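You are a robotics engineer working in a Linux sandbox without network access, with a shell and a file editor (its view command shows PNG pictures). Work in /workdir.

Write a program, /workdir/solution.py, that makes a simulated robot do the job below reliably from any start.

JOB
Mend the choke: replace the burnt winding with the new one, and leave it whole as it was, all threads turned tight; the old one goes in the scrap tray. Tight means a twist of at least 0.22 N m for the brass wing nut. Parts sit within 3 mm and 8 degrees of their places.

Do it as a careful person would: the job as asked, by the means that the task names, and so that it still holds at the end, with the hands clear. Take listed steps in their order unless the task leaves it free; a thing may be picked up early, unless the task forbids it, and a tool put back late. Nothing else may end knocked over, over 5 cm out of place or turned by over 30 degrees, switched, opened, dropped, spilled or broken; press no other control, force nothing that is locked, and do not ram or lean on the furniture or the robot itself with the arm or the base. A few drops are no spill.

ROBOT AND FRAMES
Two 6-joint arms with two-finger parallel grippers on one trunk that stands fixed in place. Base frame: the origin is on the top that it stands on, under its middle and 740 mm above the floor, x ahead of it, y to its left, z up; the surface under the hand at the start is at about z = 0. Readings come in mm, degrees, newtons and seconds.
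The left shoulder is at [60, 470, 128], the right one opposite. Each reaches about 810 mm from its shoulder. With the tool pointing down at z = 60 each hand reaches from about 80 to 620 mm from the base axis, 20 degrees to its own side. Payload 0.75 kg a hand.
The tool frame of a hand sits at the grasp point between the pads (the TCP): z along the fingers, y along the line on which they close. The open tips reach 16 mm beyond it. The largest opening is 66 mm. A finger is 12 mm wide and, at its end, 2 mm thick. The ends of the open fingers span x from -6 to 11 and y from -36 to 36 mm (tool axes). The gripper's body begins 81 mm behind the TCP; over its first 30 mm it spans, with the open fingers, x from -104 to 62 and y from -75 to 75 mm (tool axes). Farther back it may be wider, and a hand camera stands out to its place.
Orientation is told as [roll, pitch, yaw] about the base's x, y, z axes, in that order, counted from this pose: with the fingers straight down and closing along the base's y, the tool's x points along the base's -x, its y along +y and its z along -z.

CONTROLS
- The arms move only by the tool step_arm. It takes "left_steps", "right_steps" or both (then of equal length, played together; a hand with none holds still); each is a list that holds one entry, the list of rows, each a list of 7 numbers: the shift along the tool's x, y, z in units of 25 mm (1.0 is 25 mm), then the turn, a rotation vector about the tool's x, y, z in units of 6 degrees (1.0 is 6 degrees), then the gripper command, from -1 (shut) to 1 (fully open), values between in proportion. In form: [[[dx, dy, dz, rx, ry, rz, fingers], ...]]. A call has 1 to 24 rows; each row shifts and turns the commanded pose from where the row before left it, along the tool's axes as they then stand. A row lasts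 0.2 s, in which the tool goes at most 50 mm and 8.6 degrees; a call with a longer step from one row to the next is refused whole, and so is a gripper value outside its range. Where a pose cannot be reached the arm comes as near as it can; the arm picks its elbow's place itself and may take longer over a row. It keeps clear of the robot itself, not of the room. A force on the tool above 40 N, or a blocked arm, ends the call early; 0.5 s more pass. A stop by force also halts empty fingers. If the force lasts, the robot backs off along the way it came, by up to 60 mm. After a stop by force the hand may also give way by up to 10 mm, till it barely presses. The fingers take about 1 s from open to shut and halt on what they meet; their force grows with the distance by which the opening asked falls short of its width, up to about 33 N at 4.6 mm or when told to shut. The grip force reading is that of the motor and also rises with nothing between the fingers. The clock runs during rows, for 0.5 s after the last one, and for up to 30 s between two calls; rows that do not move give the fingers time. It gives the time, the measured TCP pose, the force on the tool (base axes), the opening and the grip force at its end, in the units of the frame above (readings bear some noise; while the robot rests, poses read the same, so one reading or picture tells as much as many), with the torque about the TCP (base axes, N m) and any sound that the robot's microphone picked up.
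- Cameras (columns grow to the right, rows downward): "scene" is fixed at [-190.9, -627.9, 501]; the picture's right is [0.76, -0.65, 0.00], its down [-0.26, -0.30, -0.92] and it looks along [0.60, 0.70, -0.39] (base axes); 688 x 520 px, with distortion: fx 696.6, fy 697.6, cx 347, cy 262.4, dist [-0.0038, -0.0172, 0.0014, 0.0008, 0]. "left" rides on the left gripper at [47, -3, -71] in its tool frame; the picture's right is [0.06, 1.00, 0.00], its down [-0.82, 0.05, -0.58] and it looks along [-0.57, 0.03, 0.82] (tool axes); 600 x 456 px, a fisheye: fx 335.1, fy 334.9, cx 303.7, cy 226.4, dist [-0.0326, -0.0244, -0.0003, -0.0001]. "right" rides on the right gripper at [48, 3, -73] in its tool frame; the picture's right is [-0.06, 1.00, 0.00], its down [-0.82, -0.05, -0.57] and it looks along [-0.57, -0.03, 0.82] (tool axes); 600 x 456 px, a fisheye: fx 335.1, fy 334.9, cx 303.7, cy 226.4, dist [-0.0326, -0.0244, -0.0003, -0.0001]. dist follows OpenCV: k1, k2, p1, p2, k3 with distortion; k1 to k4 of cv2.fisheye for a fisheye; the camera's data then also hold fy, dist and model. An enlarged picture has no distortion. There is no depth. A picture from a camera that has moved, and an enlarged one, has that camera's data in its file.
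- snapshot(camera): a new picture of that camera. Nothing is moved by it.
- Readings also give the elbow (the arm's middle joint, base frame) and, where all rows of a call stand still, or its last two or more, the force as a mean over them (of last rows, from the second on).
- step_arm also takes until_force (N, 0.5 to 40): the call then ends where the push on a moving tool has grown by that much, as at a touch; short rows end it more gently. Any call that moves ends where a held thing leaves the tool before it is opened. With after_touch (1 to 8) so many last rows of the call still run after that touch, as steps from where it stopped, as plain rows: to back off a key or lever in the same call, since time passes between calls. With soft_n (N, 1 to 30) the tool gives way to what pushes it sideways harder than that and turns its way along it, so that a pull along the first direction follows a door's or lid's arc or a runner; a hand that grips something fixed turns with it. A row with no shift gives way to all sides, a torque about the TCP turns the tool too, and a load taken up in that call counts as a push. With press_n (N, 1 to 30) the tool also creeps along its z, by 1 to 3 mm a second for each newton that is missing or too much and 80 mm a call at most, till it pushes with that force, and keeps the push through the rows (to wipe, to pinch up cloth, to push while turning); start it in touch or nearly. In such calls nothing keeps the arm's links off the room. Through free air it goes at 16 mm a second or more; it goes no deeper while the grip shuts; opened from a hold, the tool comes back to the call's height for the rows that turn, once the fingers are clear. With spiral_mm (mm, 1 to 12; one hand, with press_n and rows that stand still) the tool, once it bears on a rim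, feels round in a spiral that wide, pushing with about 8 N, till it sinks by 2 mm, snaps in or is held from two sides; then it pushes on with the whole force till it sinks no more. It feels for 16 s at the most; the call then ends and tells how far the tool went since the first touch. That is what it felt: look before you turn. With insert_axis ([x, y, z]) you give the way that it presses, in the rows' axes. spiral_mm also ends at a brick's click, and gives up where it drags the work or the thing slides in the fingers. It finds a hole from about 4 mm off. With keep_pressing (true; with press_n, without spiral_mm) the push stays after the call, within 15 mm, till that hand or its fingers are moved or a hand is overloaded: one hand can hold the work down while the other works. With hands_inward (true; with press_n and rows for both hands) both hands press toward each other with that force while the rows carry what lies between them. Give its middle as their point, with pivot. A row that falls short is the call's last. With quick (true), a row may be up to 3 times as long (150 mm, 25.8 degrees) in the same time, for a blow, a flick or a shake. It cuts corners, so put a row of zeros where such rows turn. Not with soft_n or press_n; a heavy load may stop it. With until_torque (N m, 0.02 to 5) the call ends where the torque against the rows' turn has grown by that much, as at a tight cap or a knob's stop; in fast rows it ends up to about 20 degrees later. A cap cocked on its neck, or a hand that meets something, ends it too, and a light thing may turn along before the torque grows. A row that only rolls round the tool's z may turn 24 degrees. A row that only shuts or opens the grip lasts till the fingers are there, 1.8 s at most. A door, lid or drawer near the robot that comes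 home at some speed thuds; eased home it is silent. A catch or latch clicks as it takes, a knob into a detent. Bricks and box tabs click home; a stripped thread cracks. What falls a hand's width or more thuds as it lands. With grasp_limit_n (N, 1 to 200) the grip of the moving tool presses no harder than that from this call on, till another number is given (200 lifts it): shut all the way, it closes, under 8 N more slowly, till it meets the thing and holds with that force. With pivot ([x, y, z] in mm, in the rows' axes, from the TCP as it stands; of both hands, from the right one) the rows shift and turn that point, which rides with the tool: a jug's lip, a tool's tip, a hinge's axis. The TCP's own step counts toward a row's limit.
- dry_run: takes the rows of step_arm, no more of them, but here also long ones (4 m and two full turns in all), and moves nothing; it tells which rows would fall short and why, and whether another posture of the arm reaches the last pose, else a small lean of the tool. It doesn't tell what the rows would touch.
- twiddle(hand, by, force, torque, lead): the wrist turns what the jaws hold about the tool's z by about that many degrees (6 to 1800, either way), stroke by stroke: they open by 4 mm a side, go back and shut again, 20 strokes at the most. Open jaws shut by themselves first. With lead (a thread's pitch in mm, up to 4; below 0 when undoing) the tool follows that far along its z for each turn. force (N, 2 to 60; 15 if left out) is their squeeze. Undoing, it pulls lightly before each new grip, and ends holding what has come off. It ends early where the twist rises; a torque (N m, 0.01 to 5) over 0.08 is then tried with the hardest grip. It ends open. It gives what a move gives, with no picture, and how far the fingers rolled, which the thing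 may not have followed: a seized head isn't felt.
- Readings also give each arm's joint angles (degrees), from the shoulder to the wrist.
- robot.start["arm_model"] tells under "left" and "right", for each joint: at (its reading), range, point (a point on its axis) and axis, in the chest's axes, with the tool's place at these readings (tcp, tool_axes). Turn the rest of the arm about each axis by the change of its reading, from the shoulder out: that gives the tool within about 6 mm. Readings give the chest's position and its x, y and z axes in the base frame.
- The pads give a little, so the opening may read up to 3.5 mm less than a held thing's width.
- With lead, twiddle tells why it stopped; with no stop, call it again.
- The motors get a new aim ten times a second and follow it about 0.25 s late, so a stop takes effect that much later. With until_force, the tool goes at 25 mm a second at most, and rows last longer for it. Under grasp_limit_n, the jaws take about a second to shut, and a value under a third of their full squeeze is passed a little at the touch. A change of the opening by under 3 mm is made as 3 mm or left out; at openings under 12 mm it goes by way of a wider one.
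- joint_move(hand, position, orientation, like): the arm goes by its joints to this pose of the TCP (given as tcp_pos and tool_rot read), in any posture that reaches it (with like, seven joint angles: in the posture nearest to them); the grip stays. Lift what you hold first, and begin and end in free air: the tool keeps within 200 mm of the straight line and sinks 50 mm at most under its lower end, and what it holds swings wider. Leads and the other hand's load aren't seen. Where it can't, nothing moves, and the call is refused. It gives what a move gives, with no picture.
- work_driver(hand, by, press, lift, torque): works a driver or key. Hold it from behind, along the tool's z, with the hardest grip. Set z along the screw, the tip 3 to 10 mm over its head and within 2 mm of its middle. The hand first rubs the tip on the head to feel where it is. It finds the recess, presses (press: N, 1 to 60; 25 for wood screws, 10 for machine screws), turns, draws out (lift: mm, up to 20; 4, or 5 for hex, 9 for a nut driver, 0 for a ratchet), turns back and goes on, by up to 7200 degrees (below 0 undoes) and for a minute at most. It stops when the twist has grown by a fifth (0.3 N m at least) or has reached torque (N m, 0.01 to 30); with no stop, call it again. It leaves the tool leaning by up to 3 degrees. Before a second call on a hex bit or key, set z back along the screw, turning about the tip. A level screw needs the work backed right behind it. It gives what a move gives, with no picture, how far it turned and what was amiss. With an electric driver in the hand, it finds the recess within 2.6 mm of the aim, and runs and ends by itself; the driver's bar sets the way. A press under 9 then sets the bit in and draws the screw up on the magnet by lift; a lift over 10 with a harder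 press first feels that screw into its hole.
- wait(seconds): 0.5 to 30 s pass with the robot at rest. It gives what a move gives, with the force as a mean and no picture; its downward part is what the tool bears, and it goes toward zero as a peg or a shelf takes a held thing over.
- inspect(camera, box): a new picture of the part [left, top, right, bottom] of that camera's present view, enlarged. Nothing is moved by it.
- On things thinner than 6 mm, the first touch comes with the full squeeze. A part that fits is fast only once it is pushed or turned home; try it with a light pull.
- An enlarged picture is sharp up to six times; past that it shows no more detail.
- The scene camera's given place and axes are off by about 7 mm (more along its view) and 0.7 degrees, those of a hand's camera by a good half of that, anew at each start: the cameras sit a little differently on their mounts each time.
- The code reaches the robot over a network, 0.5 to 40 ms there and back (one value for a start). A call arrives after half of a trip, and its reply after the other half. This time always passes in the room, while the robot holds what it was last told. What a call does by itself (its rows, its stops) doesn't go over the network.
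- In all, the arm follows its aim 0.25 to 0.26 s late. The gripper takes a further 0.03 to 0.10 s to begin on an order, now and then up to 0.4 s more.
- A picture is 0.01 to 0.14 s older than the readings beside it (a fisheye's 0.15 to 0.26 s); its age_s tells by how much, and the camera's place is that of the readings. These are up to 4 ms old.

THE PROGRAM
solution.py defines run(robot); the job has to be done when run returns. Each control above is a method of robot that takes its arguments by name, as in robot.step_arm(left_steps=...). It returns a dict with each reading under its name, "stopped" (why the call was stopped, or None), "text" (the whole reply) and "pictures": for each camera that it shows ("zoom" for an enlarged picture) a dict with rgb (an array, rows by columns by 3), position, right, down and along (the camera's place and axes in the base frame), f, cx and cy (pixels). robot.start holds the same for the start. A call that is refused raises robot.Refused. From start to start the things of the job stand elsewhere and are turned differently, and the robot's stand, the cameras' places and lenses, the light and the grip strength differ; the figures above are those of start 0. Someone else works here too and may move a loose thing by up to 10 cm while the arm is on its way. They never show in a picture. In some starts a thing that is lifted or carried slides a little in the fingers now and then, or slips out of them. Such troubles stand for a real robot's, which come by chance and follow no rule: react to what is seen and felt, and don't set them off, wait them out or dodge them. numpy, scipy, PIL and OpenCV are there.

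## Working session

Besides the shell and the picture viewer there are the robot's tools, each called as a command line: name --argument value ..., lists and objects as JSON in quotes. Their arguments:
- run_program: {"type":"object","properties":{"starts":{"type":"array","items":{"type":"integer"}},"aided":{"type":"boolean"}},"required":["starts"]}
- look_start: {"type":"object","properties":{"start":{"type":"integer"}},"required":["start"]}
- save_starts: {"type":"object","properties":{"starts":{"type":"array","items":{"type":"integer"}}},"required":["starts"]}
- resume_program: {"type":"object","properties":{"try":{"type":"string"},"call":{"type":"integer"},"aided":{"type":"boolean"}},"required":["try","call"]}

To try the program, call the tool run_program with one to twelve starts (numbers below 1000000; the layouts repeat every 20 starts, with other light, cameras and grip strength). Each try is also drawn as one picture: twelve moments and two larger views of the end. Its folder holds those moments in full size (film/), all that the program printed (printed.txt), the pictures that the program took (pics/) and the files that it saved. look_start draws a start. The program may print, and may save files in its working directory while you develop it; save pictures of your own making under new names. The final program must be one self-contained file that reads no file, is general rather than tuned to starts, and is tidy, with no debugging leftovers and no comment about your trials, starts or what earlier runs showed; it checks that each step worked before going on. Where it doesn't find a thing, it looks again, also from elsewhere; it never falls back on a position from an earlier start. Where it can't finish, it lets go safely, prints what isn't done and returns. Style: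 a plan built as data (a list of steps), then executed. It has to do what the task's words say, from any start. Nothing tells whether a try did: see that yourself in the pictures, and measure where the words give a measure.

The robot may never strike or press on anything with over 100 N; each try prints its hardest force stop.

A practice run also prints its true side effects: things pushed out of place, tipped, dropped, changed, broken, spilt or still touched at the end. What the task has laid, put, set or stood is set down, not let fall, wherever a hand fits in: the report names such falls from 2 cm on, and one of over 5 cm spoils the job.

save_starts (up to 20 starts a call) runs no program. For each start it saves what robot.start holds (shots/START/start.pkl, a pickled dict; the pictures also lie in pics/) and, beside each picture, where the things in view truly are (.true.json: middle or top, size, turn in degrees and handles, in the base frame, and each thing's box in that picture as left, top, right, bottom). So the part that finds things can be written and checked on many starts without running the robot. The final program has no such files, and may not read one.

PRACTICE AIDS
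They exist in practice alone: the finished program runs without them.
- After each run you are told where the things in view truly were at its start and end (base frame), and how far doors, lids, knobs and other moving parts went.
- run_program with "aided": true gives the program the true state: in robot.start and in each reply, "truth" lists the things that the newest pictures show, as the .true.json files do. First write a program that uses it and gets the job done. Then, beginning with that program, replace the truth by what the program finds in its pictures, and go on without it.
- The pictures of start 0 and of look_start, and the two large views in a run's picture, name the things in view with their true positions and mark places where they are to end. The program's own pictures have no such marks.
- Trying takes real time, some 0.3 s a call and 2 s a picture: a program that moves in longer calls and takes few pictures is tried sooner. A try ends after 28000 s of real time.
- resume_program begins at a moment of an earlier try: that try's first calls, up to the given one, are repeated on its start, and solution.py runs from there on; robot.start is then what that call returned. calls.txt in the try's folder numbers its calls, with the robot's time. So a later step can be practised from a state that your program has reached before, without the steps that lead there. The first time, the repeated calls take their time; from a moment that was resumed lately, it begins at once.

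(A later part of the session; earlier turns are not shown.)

```bash
cd /workdir && sed -n 300,600p src/f_job.py
```

```text
        self.release(part, True)
        raise Again(f'the {part.name} does not come free')

    def line_up(self, part, over):
        hand = part.hand
        for _ in range(6):
            self.observe(hand, part, at_choke=True)
            miss = gap(part.where(), over)
            note('  line up', miss)
            swing = 0 if part.shape in (NUT, BUSH) else math.radians(abs(miss[5])) * part.shape.radius
            if norm(miss[:2]) + swing < 0.5 and norm(miss[3:5]) < 1.2:
                break
            hand.settle(over @ inv(part.held), 0.35)

    def lower(self, part, T, z):
        """Lowers the part over T till its underside is at z or it bears on something; tells what is left."""
        hand, beyond, left = part.hand, 1.0, math.inf
        for _ in range(3):
            hand.drive([hand.posture(raised(T, z - beyond - T[2, 3]) @ inv(part.held))], 5, False)
            before, left = left, part.where()[2, 3] - z
            note('  lowered', z, gap(part.where(), T))
            if left < 0.5 or left > before - 0.5:
                break
            beyond += min(left + 0.5, 2.5)
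        return left

    def fit_in(self, part, T):
        hand, over = part.hand, self.over(part, T, True)
        stages = [part.free_z - 7, T[2, 3]] if part.free_z - T[2, 3] > 10 else [T[2, 3]]
        self.travel(hand, over @ inv(part.held))
        for _ in range(4):
            self.line_up(part, over)
            if all(self.lower(part, T, z) < 3.2 for z in stages):
                return self.release(part, True)
            hand.settle(over @ inv(part.held), 1.0, 6, False, 3)
        raise Again(f'the {part.name} does not go in')

    def set_down(self, part, T):
        hand, tray = part.hand, self.parts['tray']
        self.travel(hand, self.over(part, T, False, 48) @ inv(part.held))
        sight = self.observe(hand, part)
        if T[2, 3] > 0:
            in_tray = inv(tray.T) @ T
            self.measure(hand, sight, tray)
            T = raised(flat(tray.T @ in_tray), T[2, 3])
        hand.drive([hand.posture(raised(T, 9) @ inv(part.held))], 10)
        if self.lower(part, T, T[2, 3] - 1) > 6:
            raise Again(f'something is in the way of the {part.name}')
        self.release(part, False)

    def release(self, part, seated):
        hand = part.hand
        self.let_go(part, seated)
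        hand.drive([hand.posture(self.hover(part, part.T, inv(part.held)))], 10)
        self.observe(hand, part)

    def move(self, part, goals, seated=False):
        """Takes a part to the first of the goals that can be reached, if need be by way of the table."""
        ground = Ground(self.things(part))
        source = None if part.hand else (part.T, part.seated)
        for T in goals:
            choice = self.choose(part, source, (T, seated), ground)
            if choice:
                break
        else:
            for spot in self.spots(part, ground, True)[:300]:
                if self.choose(part, source, (spot, False), ground) and \
                        any(self.choose(part, (spot, False), (T, seated), ground) for T in goals[:4]):
                    self.move(part, [spot])
                    return self.move(part, goals, seated)
            raise Failed(f'no hand can take the {part.name} to its place')
        note('move', part.name, choice[0].name, T[:3, 3], yaw_of(T))
        if not part.hand:
            self.pick(part, *choice)
            self.lift(part)
        (self.fit_in if seated else self.set_down)(part, T)

    # ---- the wing nuts

    def nut_hand(self, nut):
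        """Brings the hand that reaches it best over a nut."""
        options = [(hand, grip, hand.solve(self.hover(nut, nut.T, grip))) for hand in self.hands for grip in nut.grips]
        options = [option for option in options if option[2] is not None]
        if not options:
            raise Failed(f'no hand reaches the {nut.name}')
        hand, grip, _ = max(options, key=lambda o: o[2][2] - abs(o[2][5]) / 100)
        hand.fingers(nut.opening())
        self.travel(hand, self.hover(nut, nut.T, grip))
        self.observe(hand, nut)
        return hand

    def straddle(self, hand, nut, way, grips):
        """Shuts the fingers on the nut; tells how far the wrist can then turn that way."""
        hand.fingers(nut.opening())
        options = [(hand.solve(nut.T @ grip), grip) for grip in grips]
        options = [(q, grip) for q, grip in options if q is not None and abs(q[5]) < 162]
        if not options:
            raise Again(f'the {hand.name} hand cannot reach the {nut.name}')
        q, grip = max(options, key=lambda o: o[0][5] * hand.side * way)
        if abs(q[5] - hand.q[5]) > 12:
            hand.roll((hand.q[5] - q[5]) * hand.side, nut.opening())
            self.observe(hand, nut, False)
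        stud = (self.choke @ nut.seat)[:2, 3]
        self.grasp(hand, nut, pose([*stud, nut.T[2, 3]], yaw=yaw_of(nut.T)) @ grip, 0.8)
        if not (10 < hand.opening < 14 if grips is HUB_GRIPS else hand.opening > nut.width - 6):
            raise Again(f'the fingers missed the {nut.name}')
        return min(180.0, 168 + hand.q[5] * hand.side * way)

    def stroke(self, hand, nut, by, play=0.0, **options):
        """Turns the nut by the wrist; tells whether the twist stopped it."""
        before, opening = hand.q[5], hand.opening
        stopped = hand.roll(by, 0, **options)
        turned = (before - hand.q[5]) * hand.side - play
        nut.T = nut.T @ pose([0, 0, -turned / 360], yaw=-turned)
        nut.undone -= turned / 360
        note('  stroke', by, turned, hand.q[5], hand.opening, hand.torque, nut.T[2, 3])
        if hand.opening < opening - 6:
            raise Again(f'the fingers slid off the {nut.name}')
        return stopped

    def leave(self, hand, nut):
        hand.relax()
        hand.fingers(nut.opening())
        hand.drive([hand.posture(raised(hand.tool(), 26))], 10)
        self.observe(hand, nut)

    # ---- the steps

    def survey(self):
        """Learns how the cameras sit and how the arms truly stand, and finds the things."""
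        for hand in self.hands:
            for tool in (None, pose([260, 330 * hand.side, 240], DOWN), pose([220, 200 * hand.side, 240], DOWN)):
                if tool is not None:
                    self.travel(hand, tool)
                if hand.find_mount():
                    break
            else:
                raise Failed(f'the {hand.name} camera does not show its fingers')
        if self.choke is None and not any(self.find_choke(hand, hand.look()) for hand in self.hands):
            if not any(self.sweep(HUB[:3, 3], False)):
                raise Failed('the choke is not to be seen')
        for hand in self.hands[::-1]:
            seen = 0
            for swing, back, z in ((55, 110, 220), (0, 110, 205), (30, 70, 195), (45, 140, 235), (15, 90, 235)):
                if seen < 3:
                    seen += self.scan(hand, self.lookout(hand, self.choke[:3, 3], swing, back, z), seen > 0)
            if seen < 2:
                raise Again(f'the {hand.name} hand does not see the choke')
        if any(part.lost for part in self.parts.values()):
            self.look_round()

    def undo(self, nut):
        """Turns a nut off its stud; ends holding it."""
        if nut.hand or not nut.seated:
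            return
        hand = self.nut_hand(nut)
        if nut.undone < 0.3:
            self.stroke(hand, nut, -self.straddle(hand, nut, -1, HUB_GRIPS), -PLAY)
        for _ in range(30):
            self.stroke(hand, nut, -self.straddle(hand, nut, -1, WING_GRIPS))
            if nut.undone > THREAD_Z - NUT_Z + 0.5:
                before, nut.undone = hand.tool(), nut.undone - 0.9
                hand.drive([hand.posture(raised(before, 6))], 5, False)
                note('  pull', hand.tool()[2, 3] - before[2, 3])
                if hand.tool()[2, 3] > before[2, 3] + 2.2:
                    nut.T[2, 3] = min(nut.T[2, 3], THREAD_Z)
                    hand.part, nut.hand, nut.held = nut, hand, inv(before) @ nut.T
                    return self.lift(nut)
                hand.relax()
        raise Failed(f'the {nut.name} does not come off')

    def park(self, part):
        if part.shape is NUT:
            self.undo(part)
        if part.hand or part.seated:
            self.move(part, self.spots(part, Ground(self.things(part))))

    def scrap(self, part):
        def in_tray():
            return not part.hand and (abs((inv(tray.T) @ part.T)[:3, 3]) < [60, 35, 12]).all()
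        tray = self.parts['tray']
        if not in_tray():
            self.move(part, [flat(tray.T) @ pose([0, 0, 4], yaw=yaw) for yaw in (0, 180, 90, -90)])
        if not in_tray():
            raise Again(f'the {part.name} is not in the tray')

    def seat(self, part):
        def in_place():
            miss = inv(seat) @ part.T
            return part.seated and not part.hand and norm(miss[:2, 3]) < 2.5 and miss[2, 3] < 2.8 and tilt_of(miss) < 4
        seat = raised(self.choke @ part.seat, (THREAD_Z - NUT_Z) * (part.shape is NUT))
        if not in_place():
            yaws = (0, 180, 90, -90) if part.shape in (NUT, BUSH) else (0, 180)
            self.move(part, [seat @ pose(yaw=yaw) for yaw in yaws], True)
        if not in_place():
            raise Again(f'the {part.name} does not sit right')

    def run_down(self, nut):
        """Turns a nut down till it is just short of its bush, so that the bar stays level."""
        hand = self.nut_hand(nut)
        for _ in range(24):
            if nut.T[2, 3] < NUT_Z + 2.6:
                return self.leave(hand, nut)
            self.stroke(hand, nut, self.straddle(hand, nut, 1, WING_GRIPS), until_torque=0.15)
        raise Failed(f'the {nut.name} does not run down its thread')

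    def twist_up(self, hand, nut, torque):
        """Turns a nut down till the twist rises, then on in small steps till the wrist reads that torque."""
        for _ in range(14):
            room = self.straddle(hand, nut, 1, HUB_GRIPS)
            end = hand.q[5] - room * hand.side
            if self.stroke(hand, nut, room - 20, pace=8, until_torque=0.2):
                nut.T = nut.T @ pose(yaw=PLAY)
                while (hand.q[5] - end) * hand.side > 0:
                    self.stroke(hand, nut, np.clip((torque + 0.15 - hand.torque[2]) / 0.1, 1.5, 4))
                    if hand.torque[2] > torque:
                        return
        raise Failed(f'the {nut.name} does not get tight')

    def snug(self, nut):
        """Turns a nut down till the bar bears on both nuts, then eases it, so that the other can level the bar."""
        hand = self.nut_hand(nut)
        self.twist_up(hand, nut, 0.2)
        self.stroke(hand, nut, -min(150, self.straddle(hand, nut, -1, HUB_GRIPS)), -PLAY / 2)
        self.leave(hand, nut)

    def tighten(self, nut):
        hand = self.nut_hand(nut)
        self.twist_up(hand, nut, TIGHT)
        self.leave(hand, nut)
        if nut.T[2, 3] > NUT_Z + 3:
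            raise Again(f'the {nut.name} is not down on its bush')

    def clear(self):
        """Sets down whatever a hand still holds, and takes both hands away."""
        for hand in self.hands:
            if hand.part:
                self.park(hand.part)
        for hand in sorted(self.hands, key=lambda h: h.resting):
            hand.fingers(max(hand.opening, 50))
            self.rest(hand)

    def recover(self):
        """Frees the hands from whatever was broken off, and looks round."""
        for hand in self.hands:
            part = hand.part
            if part and self.holds(hand) and part.seated:
                if part.where()[2, 3] > part.free_z:
                    part.seated = False
                else:
                    self.lower(part, part.where(), part.seat[2, 3])
                    self.let_go(part, True)
            if not hand.part and hand.grip == -1:
                hand.fingers(50)
        self.look_round()

    def carry_out(self, step, *names):
        for attempt in range(8):
            try:
                if attempt and step != 'survey':
                    self.recover()
                return getattr(self, step)(*[self.parts[name] for name in names])
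            except (Again, self.hands[0].robot.Refused) as trouble:
                last = trouble
                note('AGAIN', trouble)
        raise Failed(last)


PLAN = [('survey',),
        ('undo', 'left nut'), ('park', 'left nut'), ('park', 'left bush'),
        ('undo', 'right nut'), ('park', 'right nut'), ('park', 'right bush'),
        ('park', 'bar'), ('park', 'yoke'), ('scrap', 'burnt winding'),
        ('seat', 'new winding'), ('seat', 'yoke'), ('seat', 'bar'),
        ('seat', 'left bush'), ('seat', 'left nut'), ('run_down', 'left nut'),
        ('seat', 'right bush'), ('seat', 'right nut'), ('run_down', 'right nut'), ('snug', 'right nut'),
        ('tighten', 'left nut'), ('tighten', 'right nut'), ('tighten', 'left nut'),
        ('clear',)]


def run(robot):
    job = Job(robot)
    for k, step in enumerate(PLAN):
        try:
            job.carry_out(*step)
        except Failed as why:
            print(f'Stopped: {why}.  Not done:', ', '.join(' '.join(left) for left in PLAN[k:]))
            try:
                job.carry_out('clear')
            except Failed as why:
                print(f'The hands are not clear: {why}.')
            return
    print('The choke is mended.')
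```

```bash
cd /workdir && cat dev/hooks.py dev/plan.py dev/data.py dev/stack.py dev/slides.py dev/pickerr.py dev/ed.py dev/mont.py build.sh; for s in 47 48 49 51 52 53 54 55 56 57 58 59; do echo "== $s"; grep -n -E "AGAIN|!!" runs/020_start$s/log.txt | head -12; done
```

```text
# ======== dev hooks
import time, pickle
np.set_printoptions(precision=2, suppress=True, linewidth=200)
LOG = open('log.txt', 'w')
def log(*a):
    print(*a, file=LOG, flush=True)
def overlay(sight, items, blinds=(), name=None):
    ims = []
    for v in sight.views:
        im = v.image.clip(0,255).astype(np.uint8).copy()
        for k, (sh, T) in enumerate(items):
            P, H, W = sight.pieces(v, sh, T, list(blinds)+[(s,t,0) for s,t in items if t is not T])
            for a, b in zip(sight.pixels(v, apply(T, P-H*.4)), sight.pixels(v, apply(T, P+H*.4))):
                cv2.line(im, tuple((a*16).astype(int)), tuple((b*16).astype(int)), [(0,255,0),(0,255,255),(255,0,255)][min(k,2)], 1, cv2.LINE_AA, 4)
        ims.append(cv2.copyMakeBorder(im, 0, 600-im.shape[0], 0, 0, 0))
    im = np.hstack(ims)
    if name: cv2.imwrite(name, im[...,::-1])
    return im
_drive = Hand.drive
def drive(self, goals, speed=25.0, free=True):
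    q0 = self.q
    r = None
    try: _drive(self, goals, speed, free)
    except Again as e: r = e
    g = lambda a,b: gap(self.chain.forward(a)[0], self.chain.forward(b)[0])
    log('   drive', self.name[0], 't=%.0f'%self.reply['t'], 'mv', g(goals[-1],q0)[:3].round(1), 'miss', g(self.q,goals[-1]), 'dq', self.q-goals[-1], 'bias', self.bias, 'band', self.band, 'F', self.reply[self.name+'_force'], r or '')
    if r: raise r
Hand.drive = drive
CNT=[0]; CORE_T=[None]
def fmt(a):
    return '%.2f'%a if isinstance(a,(float,np.floating)) else a
def note(*a, sight=None, job=None, hand=None, part=None, fit=None):
    a=[fmt(v) for v in a]
    if sight is not None:
        CNT[0]+=1; name='o%03d.jpg'%CNT[0]; a.append(name)
        tn={'left nut':'brass','right nut':'brass','left bush':'white','right bush':'white','bar':'clamp','yoke':'laminated','new winding':'winding','burnt winding':'burnt','tray':'scrap'}[part.name]
        c=apply(fit.T,part.shape.middle); core=[t for t in TRUTH[0] or [] if t['name']=='choke core']
        tr=[t for t in TRUTH[0] or [] if t['name'].startswith(tn) and 'centre' in t]
        if core: CORE_T[0]=pose(np.array(core[0]['centre'])*[1,1,0],yaw=-90+((core[0]['yaw']+180)%180-90))
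        if tr and CORE_T[0] is not None:
            c=apply(CORE_T[0]@inv(job.choke),c); t=min(tr,key=lambda t:norm(t['centre']-c)); a+=['err',(c-t['centre']).round(1),'ttilt',t['tilt']]
        overlay(sight,[(CORE,job.choke),(part.shape,fit.T)],job.blinds(hand,part,CORE),name)
        a+=['at',fit.T[:3,3].round(1),'yaw %.1f tilt %.1f'%(yaw_of(fit.T),tilt_of(fit.T))]
        if part.hand: a+=['held',gap(inv(hand.tool())@fit.T,min((inv(g) for g in part.grips),key=lambda g:norm(gap(inv(hand.tool())@fit.T,g)[3:])))]
        DATA.append(dict(name=name,part=part.name,T=fit.T,camera=sight.camera,choke=job.choke,tool=hand.tool(),opening=hand.opening,held=bool(part.hand),hand=hand.name,
            things={p.name:p.where() for p in job.parts.values() if not p.lost},truth=TRUTH[0],call=ROBOT[0].n,pics=[v.raw for v in sight.views]))
    log(*a)
DATA=[]; CALLS=[]; TRUTH=[None]; ROBOT=[None]
_vinit=View.__init__
def vinit(self,picture):
    _vinit(self,picture); self.raw={k:(cv2.imencode('.jpg',v,[cv2.IMWRITE_JPEG_QUALITY,97,cv2.IMWRITE_JPEG_SAMPLING_FACTOR,cv2.IMWRITE_JPEG_SAMPLING_FACTOR_444])[1] if k=='rgb' else v) for k,v in picture.items()}
View.__init__=vinit
class Counter:
    def __init__(s,robot): s.r=robot; s.start=robot.start; s.n=0; s.t=0; ROBOT[0]=s; s.Refused=robot.Refused
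    def __getattr__(s,k):
        f=getattr(s.r,k)
        def g(**kw):
            s.n+=1; r=f(**kw); CALLS.append((k,kw,{a:b for a,b in r.items() if a not in('pictures','text')})); s.t=r.get('t',0) or s.t
            if r.get('truth'): TRUTH[0]=r['truth']
            if r.get('stopped') or 'sound' in r['text'].lower() or 'heard' in r['text'].lower(): log('  !!',s.n,k,r['stopped'],'|',' '.join(l for l in r['text'].split('\n') if not l.startswith(('left_','right_','chest')))[:400])
            return r
        return g

_carry=Job.carry_out
def carry(self,*a):
    log('STEP',*a,'call',ROBOT[0].n,'t',ROBOT[0].t); return _carry(self,*a)
Job.carry_out=carry
_run=run
def run(robot):
    import traceback
    try: _run(Counter(robot))
    except Exception:
        log(traceback.format_exc()); print(traceback.format_exc()[-300:])
    log('END call',ROBOT[0].n,'t',ROBOT[0].t)
    pickle.dump(DATA,open('data.pkl','wb')); pickle.dump(CALLS,open('calls.pkl','wb'))
from data import *
import lib
lib.note=lambda *a,**k:None
class Fake:
    class Refused(Exception): pass
    def __init__(s,n): s.start=pickle.load(open(f'/workdir/shots/{n%20}/start.pkl','rb'))
def job_of(run,name):
    d=load(run)[name]; job=Job(Fake(int(run.split('start')[1])))
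    job.choke=d['choke']
    for n,T in d['things'].items():
        p=job.parts[n]; p.T,p.lost,p.seated=T,False,T[2,3]>15
    return job
import os; os.environ['OMP_NUM_THREADS']='1'
import sys; sys.path.insert(0,'/workdir')
import pickle, numpy as np, cv2
from lib import *
np.set_printoptions(precision=2, suppress=True, linewidth=200)
def load(run):
    return {d['name'][:-4]:d for d in pickle.load(open(f'/workdir/runs/{run}/data.pkl','rb'))}
def sight_of(d):
    if 'sight' not in d:
        vs=[View({**p,'rgb':cv2.imdecode(p['rgb'],1)}) for p in d['pics']]
        s=Sight(vs[0],d['camera']); s.views=vs; d['sight']=s
    return d['sight']
def blinds_of(d,*but):
    P=make_parts()
    b=[(gripper_shape(round(d['opening'])),d['tool'],1.2)]+[(P[n].shape,T,0) for n,T in d['things'].items() if n not in but]
    return b if 'core' in but or d['choke'] is None else b+[(CORE,d['choke'],0)]
def overlay(sight, items, blinds=(), k=1, views=None):
    ims = []
    for v in views or sight.views:
        im = cv2.resize(v.image.clip(0,255).astype(np.uint8),None,fx=k,fy=k,interpolation=cv2.INTER_CUBIC)
        for i, (sh, T) in enumerate(items):
            P, H, W = sight.pieces(v, sh, T, list(blinds)+[(s,t,0) for s,t in items if t is not T])
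            for a, b in zip(sight.pixels(v, apply(T, P-H*.3)), sight.pixels(v, apply(T, P+H*.3))):
                cv2.line(im, tuple((((a+.5)*k-.5)*16).astype(int)), tuple((((b+.5)*k-.5)*16).astype(int)), [(0,255,0),(0,255,255),(255,0,255)][min(i,2)], 1, cv2.LINE_AA, 4)
        ims.append(cv2.copyMakeBorder(im, 0, int(600*k)-im.shape[0], 0, 0, 0))
    return np.hstack(ims)
def save(ims,cols=2,name='/tmp/m.png'):
    h=max(i.shape[0] for i in ims); w=max(i.shape[1] for i in ims)
    ims=[cv2.copyMakeBorder(i,0,h-i.shape[0],0,w-i.shape[1],0) for i in ims]
    while len(ims)%cols: ims.append(ims[0]*0)
    cv2.imwrite(name,np.vstack([np.hstack(ims[i:i+cols]) for i in range(0,len(ims),cols)])[...,::-1])
def scan(recs, make, x0, steps, doubt, but=None, T=None, rounds=3):
    """coordinate search on shape parameters"""
    def f(x):
        sh=make(*x); tot=0
        for d in recs:
            s=sight_of(d); t=d['T'] if T is None else T(d)
            fit=s.refine(s.views,sh,t,t,doubt,blinds_of(d,but or d['part']),widths=(2,1.2)); tot+=fit.score
        return tot/len(recs)
    x=np.array(x0,float); best=f(x); st=np.array(steps,float)
    for r in range(rounds):
        for i in range(len(x)):
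            if not st[i]: continue
            for sg in (1,-1):
                imp=False
                while True:
                    y=x.copy(); y[i]+=sg*st[i]; v=f(y)
                    if v>best+1e-5: x,best,imp=y,v,True
                    else: break
                if imp: break
        st/=2
    return x,best
import sys,pickle,numpy as np,re
for run in sys.argv[1:]:
    D=pickle.load(open(f'/workdir/runs/{run}/data.pkl','rb'))
    log=open(f'/workdir/runs/{run}/log.txt').read()
    steps=[(int(m.group(2)),m.group(1)) for m in re.finditer(r'STEP (.*) call (\d+)',log)]
    print('==',run); last=None; first=[c for c,n in steps if n.startswith('run_down left')][0]
    for k,d in enumerate(D):
        st=[n for c,n in steps if c<=d['call']][-1]
        nxt=[n for c,n in steps if c<=D[k+1]['call']][-1] if k+1<len(D) else None
        if not(k==3 or d['call']>first and (st.startswith(('tighten','snug')) or nxt!=st)): continue
        tr=d['truth']; g=lambda n:sorted([t for t in tr if t['name'].startswith(n) and 'centre' in t],key=lambda t:-t['centre'][1])
        f=lambda ts:' '.join('%s%.2f/%.0f'%('LR'[int(t['centre'][1]<g('choke')[0]['centre'][1])],t['centre'][2],t['yaw']) for t in ts)
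        bar=g('clamp')
        print('%-20s'%st,d['call'],'nut',f(g('brass')),'| bush',f(g('white')),'| bar',bar and (bar[0]['centre'][2],bar[0]['tilt']),'yoke',[t['centre'][2] for t in g('lamin')])
import sys,re,numpy as np,glob
for f in sys.argv[1:]:
    out=[]; last=None
    for l in open(f+'/log.txt'):
        if l.startswith('move'): last=None; mv=l.split()[1:4]
        m=re.search(r'see (.*?) [01]\.\d\d .*(o\d+)\.jpg.*held \[(.*)\]',l)
        if m:
            h=np.array(m.group(3).split(),float)
            d=h-(last if last is not None else 0)
            big=abs(d[:3]).max()>(1.2 if last is not None else 3) or abs(d[3:5]).max()>(1.8 if last is not None else 3)
            if big: out.append('%s %s %s%s'%(m.group(1),m.group(2),'' if last is not None else 'first',d.round(1).tolist()))
            last=h
    print(f,*out,sep='\n    ')
import sys,re,numpy as np,collections
R=collections.defaultdict(list)
for f in sys.argv[1:]:
    n=0; last=None
    for l in open(f+'/log.txt'):
        if l.startswith('   drive'):
            n+=1; last=np.array(re.search(r'miss \[(.*?)\]',l).group(1).split(),float); h=l.split()[1]
        elif l.startswith('  shut'):
            if n: R[h,round(float(l.split()[1])/3)*3].append((n,last[2],np.hypot(*last[:2]),float(l.split()[1])))
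            n=0
        elif l.startswith('  see'): n=0
for k in sorted(R):
    a=np.array(R[k]); print(k,len(a),'tries %.1f max %d'%(a[:,0].mean(),a[:,0].max()),'|z| max %.1f'%abs(a[:,1]).max(),'>2.5: %d'%(abs(a[:,1])>2.5).sum(),'xy max %.1f'%a[:,2].max(),'open',a[:,3].min(),a[:,3].max())
class Ed:
    def __init__(s,p): s.p='/workdir/'+p; s.s=open(s.p).read()
    def rep(s,a,b):
        assert s.s.count(a)==1,(s.s.count(a),a)
        s.s=s.s.replace(a,b)
    def between(s,a,b,new):
        i=s.s.index(a); j=s.s.index(b,i) if b else len(s.s); s.s=s.s[:i]+new+s.s[j:]
    def __enter__(s): return s
    def __exit__(s,e,*a):
        if e is None: open(s.p,'w').write(s.s)
import sys
from PIL import Image, ImageDraw
def mont(files, out='/tmp/m.png', cols=3, size=(600,456)):
    rows=(len(files)+cols-1)//cols
    M=Image.new('RGB',(size[0]*min(cols,len(files)),size[1]*rows))
    for i,f in enumerate(files):
        im=Image.open(f).convert('RGB'); k=min(size[0]/im.size[0],size[1]/im.size[1])
        im=im.resize((int(im.size[0]*k),int(im.size[1]*k)),Image.LANCZOS)
        ImageDraw.Draw(im).text((3,3),f.split('/')[-1],fill=(0,255,0))
        M.paste(im,((i%cols)*size[0],(i//cols)*size[1]))
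    M.save(out)
if __name__=='__main__':
    a=sys.argv[1:]; cols=3; size=(600,456)
    while a[0].startswith('-'):
        if a[0]=='-c': cols=int(a[1])
        if a[0]=='-s': size=tuple(int(v) for v in a[1].split('x'))
        a=a[2:]
    mont(a,cols=cols,size=size)
#!/bin/bash
# ./build.sh -> final solution.py (notes stripped); ./build.sh dev [tail...] -> with logging hooks
cd /workdir; cat src/*.py > lib.py
if [ -n "$1" ]; then shift; cat lib.py dev/hooks.py "$@" > solution.py; else grep -v '^ *note(' lib.py > solution.py; fi
python3 -m py_compile solution.py
== 47
889:  !! 877 step_arm stopped in row 12 (right hand): the torque grew by the amount asked; the commanded pose is now the measured one | t: 1273.9 right joints allow a turn about the tool's z of: [220.0, -120.0] stopped in row 12 (right hand): the torque grew by the amount asked; the commanded pose is now the measured one
929:  !! 921 step_arm stopped in row 20 (left hand): the torque grew by the amount asked; the commanded pose is now the measured one | t: 1354.8 left joints allow a turn about the tool's z of: [70.0, -270.0] stopped in row 20 (left hand): the torque grew by the amount asked; the commanded pose is now the measured one
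953:  !! 947 step_arm stopped in row 12 (right hand): the torque grew by the amount asked; the commanded pose is now the measured one | t: 1399.5 right joints allow a turn about the tool's z of: [120.0, -220.0] stopped in row 12 (right hand): the torque grew by the amount asked; the commanded pose is now the measured one
979:  !! 973 step_arm stopped in row 7 (left hand): the torque grew by the amount asked; the commanded pose is now the measured one | t: 1437.3 left joints allow a turn about the tool's z of: [230.0, -110.0] stopped in row 7 (left hand): the torque grew by the amount asked; the commanded pose is now the measured one
== 48
788:AGAIN the fingers missed the right nut
821:  !! 823 step_arm stopped in row 15 (right hand): the torque grew by the amount asked; the commanded pose is now the measured one | t: 1202.9 right joints allow a turn about the tool's z of: [220.0, -120.0] stopped in row 15 (right hand): the torque grew by the amount asked; the commanded pose is now the measured one
855:  !! 860 step_arm stopped in row 18 (left hand): the torque grew by the amount asked; the commanded pose is now the measured one | t: 1270.0 left joints allow a turn about the tool's z of: [50.0, -300.0] stopped in row 18 (left hand): the torque grew by the amount asked; the commanded pose is now the measured one
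884:  !! 891 step_arm stopped in row 12 (right hand): the torque grew by the amount asked; the commanded pose is now the measured one | t: 1321.6 right joints allow a turn about the tool's z of: [110.0, -230.0] stopped in row 12 (right hand): the torque grew by the amount asked; the commanded pose is now the measured one
910:  !! 917 step_arm stopped in row 5 (left hand): the torque grew by the amount asked; the commanded pose is now the measured one | t: 1359.8 left joints allow a turn about the tool's z of: [200.0, -140.0] stopped in row 5 (left hand): the torque grew by the amount asked; the commanded pose is now the measured one
== 49
374:AGAIN the new winding is not seen at its place
772:  !! 774 step_arm stopped in row 9 (right hand): the torque grew by the amount asked; the commanded pose is now the measured one | t: 1149.1 right joints allow a turn about the tool's z of: [270.0, -70.0] stopped in row 9 (right hand): the torque grew by the amount asked; the commanded pose is now the measured one
813:  !! 821 step_arm stopped in row 9 (left hand): the torque grew by the amount asked; the commanded pose is now the measured one | t: 1238.5 left joints allow a turn about the tool's z of: [190.0, -150.0] stopped in row 9 (left hand): the torque grew by the amount asked; the commanded pose is now the measured one
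840:  !! 848 step_arm stopped in row 10 (right hand): the torque grew by the amount asked; the commanded pose is now the measured one | t: 1279.4 right joints allow a turn about the tool's z of: [180.0, -160.0] stopped in row 10 (right hand): the torque grew by the amount asked; the commanded pose is now the measured one
866:  !! 874 step_arm stopped in row 6 (left hand): the torque grew by the amount asked; the commanded pose is now the measured one | t: 1318.3 left joints allow a turn about the tool's z of: [170.0, -170.0] stopped in row 6 (left hand): the torque grew by the amount asked; the commanded pose is now the measured one
== 51
897:  !! 890 step_arm stopped in row 23 (right hand): the torque grew by the amount asked; the commanded pose is now the measured one | t: 1308.8 right joints allow a turn about the tool's z of: [110.0, -230.0] stopped in row 23 (right hand): the torque grew by the amount asked; the commanded pose is now the measured one
924:  !! 920 step_arm stopped in row 20 (left hand): the torque grew by the amount asked; the commanded pose is now the measured one | t: 1363.3 left joints allow a turn about the tool's z of: [200.0, -150.0] stopped in row 20 (left hand): the torque grew by the amount asked; the commanded pose is now the measured one
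949:  !! 945 step_arm stopped in row 16 (right hand): the torque grew by the amount asked; the commanded pose is now the measured one | t: 1404.3 right joints allow a turn about the tool's z of: [160.0, -180.0] stopped in row 16 (right hand): the torque grew by the amount asked; the commanded pose is now the measured one
979:  !! 975 step_arm stopped in row 5 (left hand): the torque grew by the amount asked; the commanded pose is now the measured one | t: 1449.6 left joints allow a turn about the tool's z of: [170.0, -170.0] stopped in row 5 (left hand): the torque grew by the amount asked; the commanded pose is now the measured one
== 52
347:  !! 351 step_arm stopped in row 6 (right hand): the held thing left the tool; the commanded pose is now the measured one | t: 536.1 right joints allow a turn about the tool's z of: [210.0, -140.0] heard: thud stopped in row 6 (right hand): the held thing left the tool; the commanded pose is now the measured one
349:AGAIN the right hand was stopped
== 53
== 54
348:AGAIN the new winding is not seen at its place
== 55
786:  !! 801 step_arm stopped in row 21 (right hand): the torque grew by the amount asked; the commanded pose is now the measured one | t: 1206.4 right joints allow a turn about the tool's z of: [140.0, -200.0] stopped in row 21 (right hand): the torque grew by the amount asked; the commanded pose is now the measured one
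817:  !! 835 step_arm stopped in row 20 (left hand): the torque grew by the amount asked; the commanded pose is now the measured one | t: 1266.8 left joints allow a turn about the tool's z of: [200.0, -150.0] stopped in row 20 (left hand): the torque grew by the amount asked; the commanded pose is now the measured one
848:  !! 866 step_arm stopped in row 16 (right hand): the torque grew by the amount asked; the commanded pose is now the measured one | t: 1314.1 right joints allow a turn about the tool's z of: [180.0, -160.0] stopped in row 16 (right hand): the torque grew by the amount asked; the commanded pose is now the measured one
877:  !! 895 step_arm stopped in row 6 (left hand): the torque grew by the amount asked; the commanded pose is now the measured one | t: 1358.9 left joints allow a turn about the tool's z of: [170.0, -170.0] stopped in row 6 (left hand): the torque grew by the amount asked; the commanded pose is now the measured one
== 56
781:  !! 798 step_arm stopped in row 7 (right hand): the torque grew by the amount asked; the commanded pose is now the measured one | t: 1196.3 right joints allow a turn about the tool's z of: [260.0, -80.0] stopped in row 7 (right hand): the torque grew by the amount asked; the commanded pose is now the measured one
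813:  !! 832 step_arm stopped in row 19 (left hand): the torque grew by the amount asked; the commanded pose is now the measured one | t: 1255.9 left joints allow a turn about the tool's z of: [200.0, -140.0] stopped in row 19 (left hand): the torque grew by the amount asked; the commanded pose is now the measured one
839:  !! 858 step_arm stopped in row 17 (right hand): the torque grew by the amount asked; the commanded pose is now the measured one | t: 1298.5 right joints allow a turn about the tool's z of: [110.0, -230.0] stopped in row 17 (right hand): the torque grew by the amount asked; the commanded pose is now the measured one
870:  !! 889 step_arm stopped in row 6 (left hand): the torque grew by the amount asked; the commanded pose is now the measured one | t: 1345.2 left joints allow a turn about the tool's z of: [160.0, -180.0] stopped in row 6 (left hand): the torque grew by the amount asked; the commanded pose is now the measured one
== 57
764:  !! 777 step_arm stopped in row 10 (right hand): the torque grew by the amount asked; the commanded pose is now the measured one | t: 1142.4 right joints allow a turn about the tool's z of: [260.0, -80.0] stopped in row 10 (right hand): the torque grew by the amount asked; the commanded pose is now the measured one
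806:  !! 824 step_arm stopped in row 6 (left hand): the torque grew by the amount asked; the commanded pose is now the measured one | t: 1230.9 left joints allow a turn about the tool's z of: [220.0, -120.0] stopped in row 6 (left hand): the torque grew by the amount asked; the commanded pose is now the measured one
833:  !! 851 step_arm stopped in row 8 (right hand): the torque grew by the amount asked; the commanded pose is now the measured one | t: 1272.5 right joints allow a turn about the tool's z of: [180.0, -160.0] stopped in row 8 (right hand): the torque grew by the amount asked; the commanded pose is now the measured one
863:  !! 881 step_arm stopped in row 6 (left hand): the torque grew by the amount asked; the commanded pose is now the measured one | t: 1316.5 left joints allow a turn about the tool's z of: [180.0, -160.0] stopped in row 6 (left hand): the torque grew by the amount asked; the commanded pose is now the measured one
== 58
862:  !! 877 step_arm stopped in row 11 (right hand): the torque grew by the amount asked; the commanded pose is now the measured one | t: 1266.3 right joints allow a turn about the tool's z of: [230.0, -110.0] stopped in row 11 (right hand): the torque grew by the amount asked; the commanded pose is now the measured one
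904:  !! 923 step_arm stopped in row 19 (left hand): the torque grew by the amount asked; the commanded pose is now the measured one | t: 1349.4 left joints allow a turn about the tool's z of: [70.0, -270.0] stopped in row 19 (left hand): the torque grew by the amount asked; the commanded pose is now the measured one
943:  !! 964 step_arm stopped in row 10 (right hand): the torque grew by the amount asked; the commanded pose is now the measured one | t: 1412.2 right joints allow a turn about the tool's z of: [120.0, -220.0] stopped in row 10 (right hand): the torque grew by the amount asked; the commanded pose is now the measured one
972:  !! 993 step_arm stopped in row 6 (left hand): the torque grew by the amount asked; the commanded pose is now the measured one | t: 1454.1 left joints allow a turn about the tool's z of: [230.0, -110.0] stopped in row 6 (left hand): the torque grew by the amount asked; the commanded pose is now the measured one
== 59
833:  !! 842 step_arm stopped in row 10 (right hand): the torque grew by the amount asked; the commanded pose is now the measured one | t: 1252.5 right joints allow a turn about the tool's z of: [250.0, -90.0] stopped in row 10 (right hand): the torque grew by the amount asked; the commanded pose is now the measured one
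891:  !! 906 step_arm stopped in row 8 (left hand): the torque grew by the amount asked; the commanded pose is now the measured one | t: 1371.7 left joints allow a turn about the tool's z of: [220.0, -130.0] stopped in row 8 (left hand): the torque grew by the amount asked; the commanded pose is now the measured one
923:  !! 939 step_arm stopped in row 8 (right hand): the torque grew by the amount asked; the commanded pose is now the measured one | t: 1423.0 right joints allow a turn about the tool's z of: [170.0, -170.0] stopped in row 8 (right hand): the torque grew by the amount asked; the commanded pose is now the measured one
949:  !! 965 step_arm stopped in row 6 (left hand): the torque grew by the amount asked; the commanded pose is now the measured one | t: 1463.0 left joints allow a turn about the tool's z of: [180.0, -160.0] stopped in row 6 (left hand): the torque grew by the amount asked; the commanded pose is now the measured one
```

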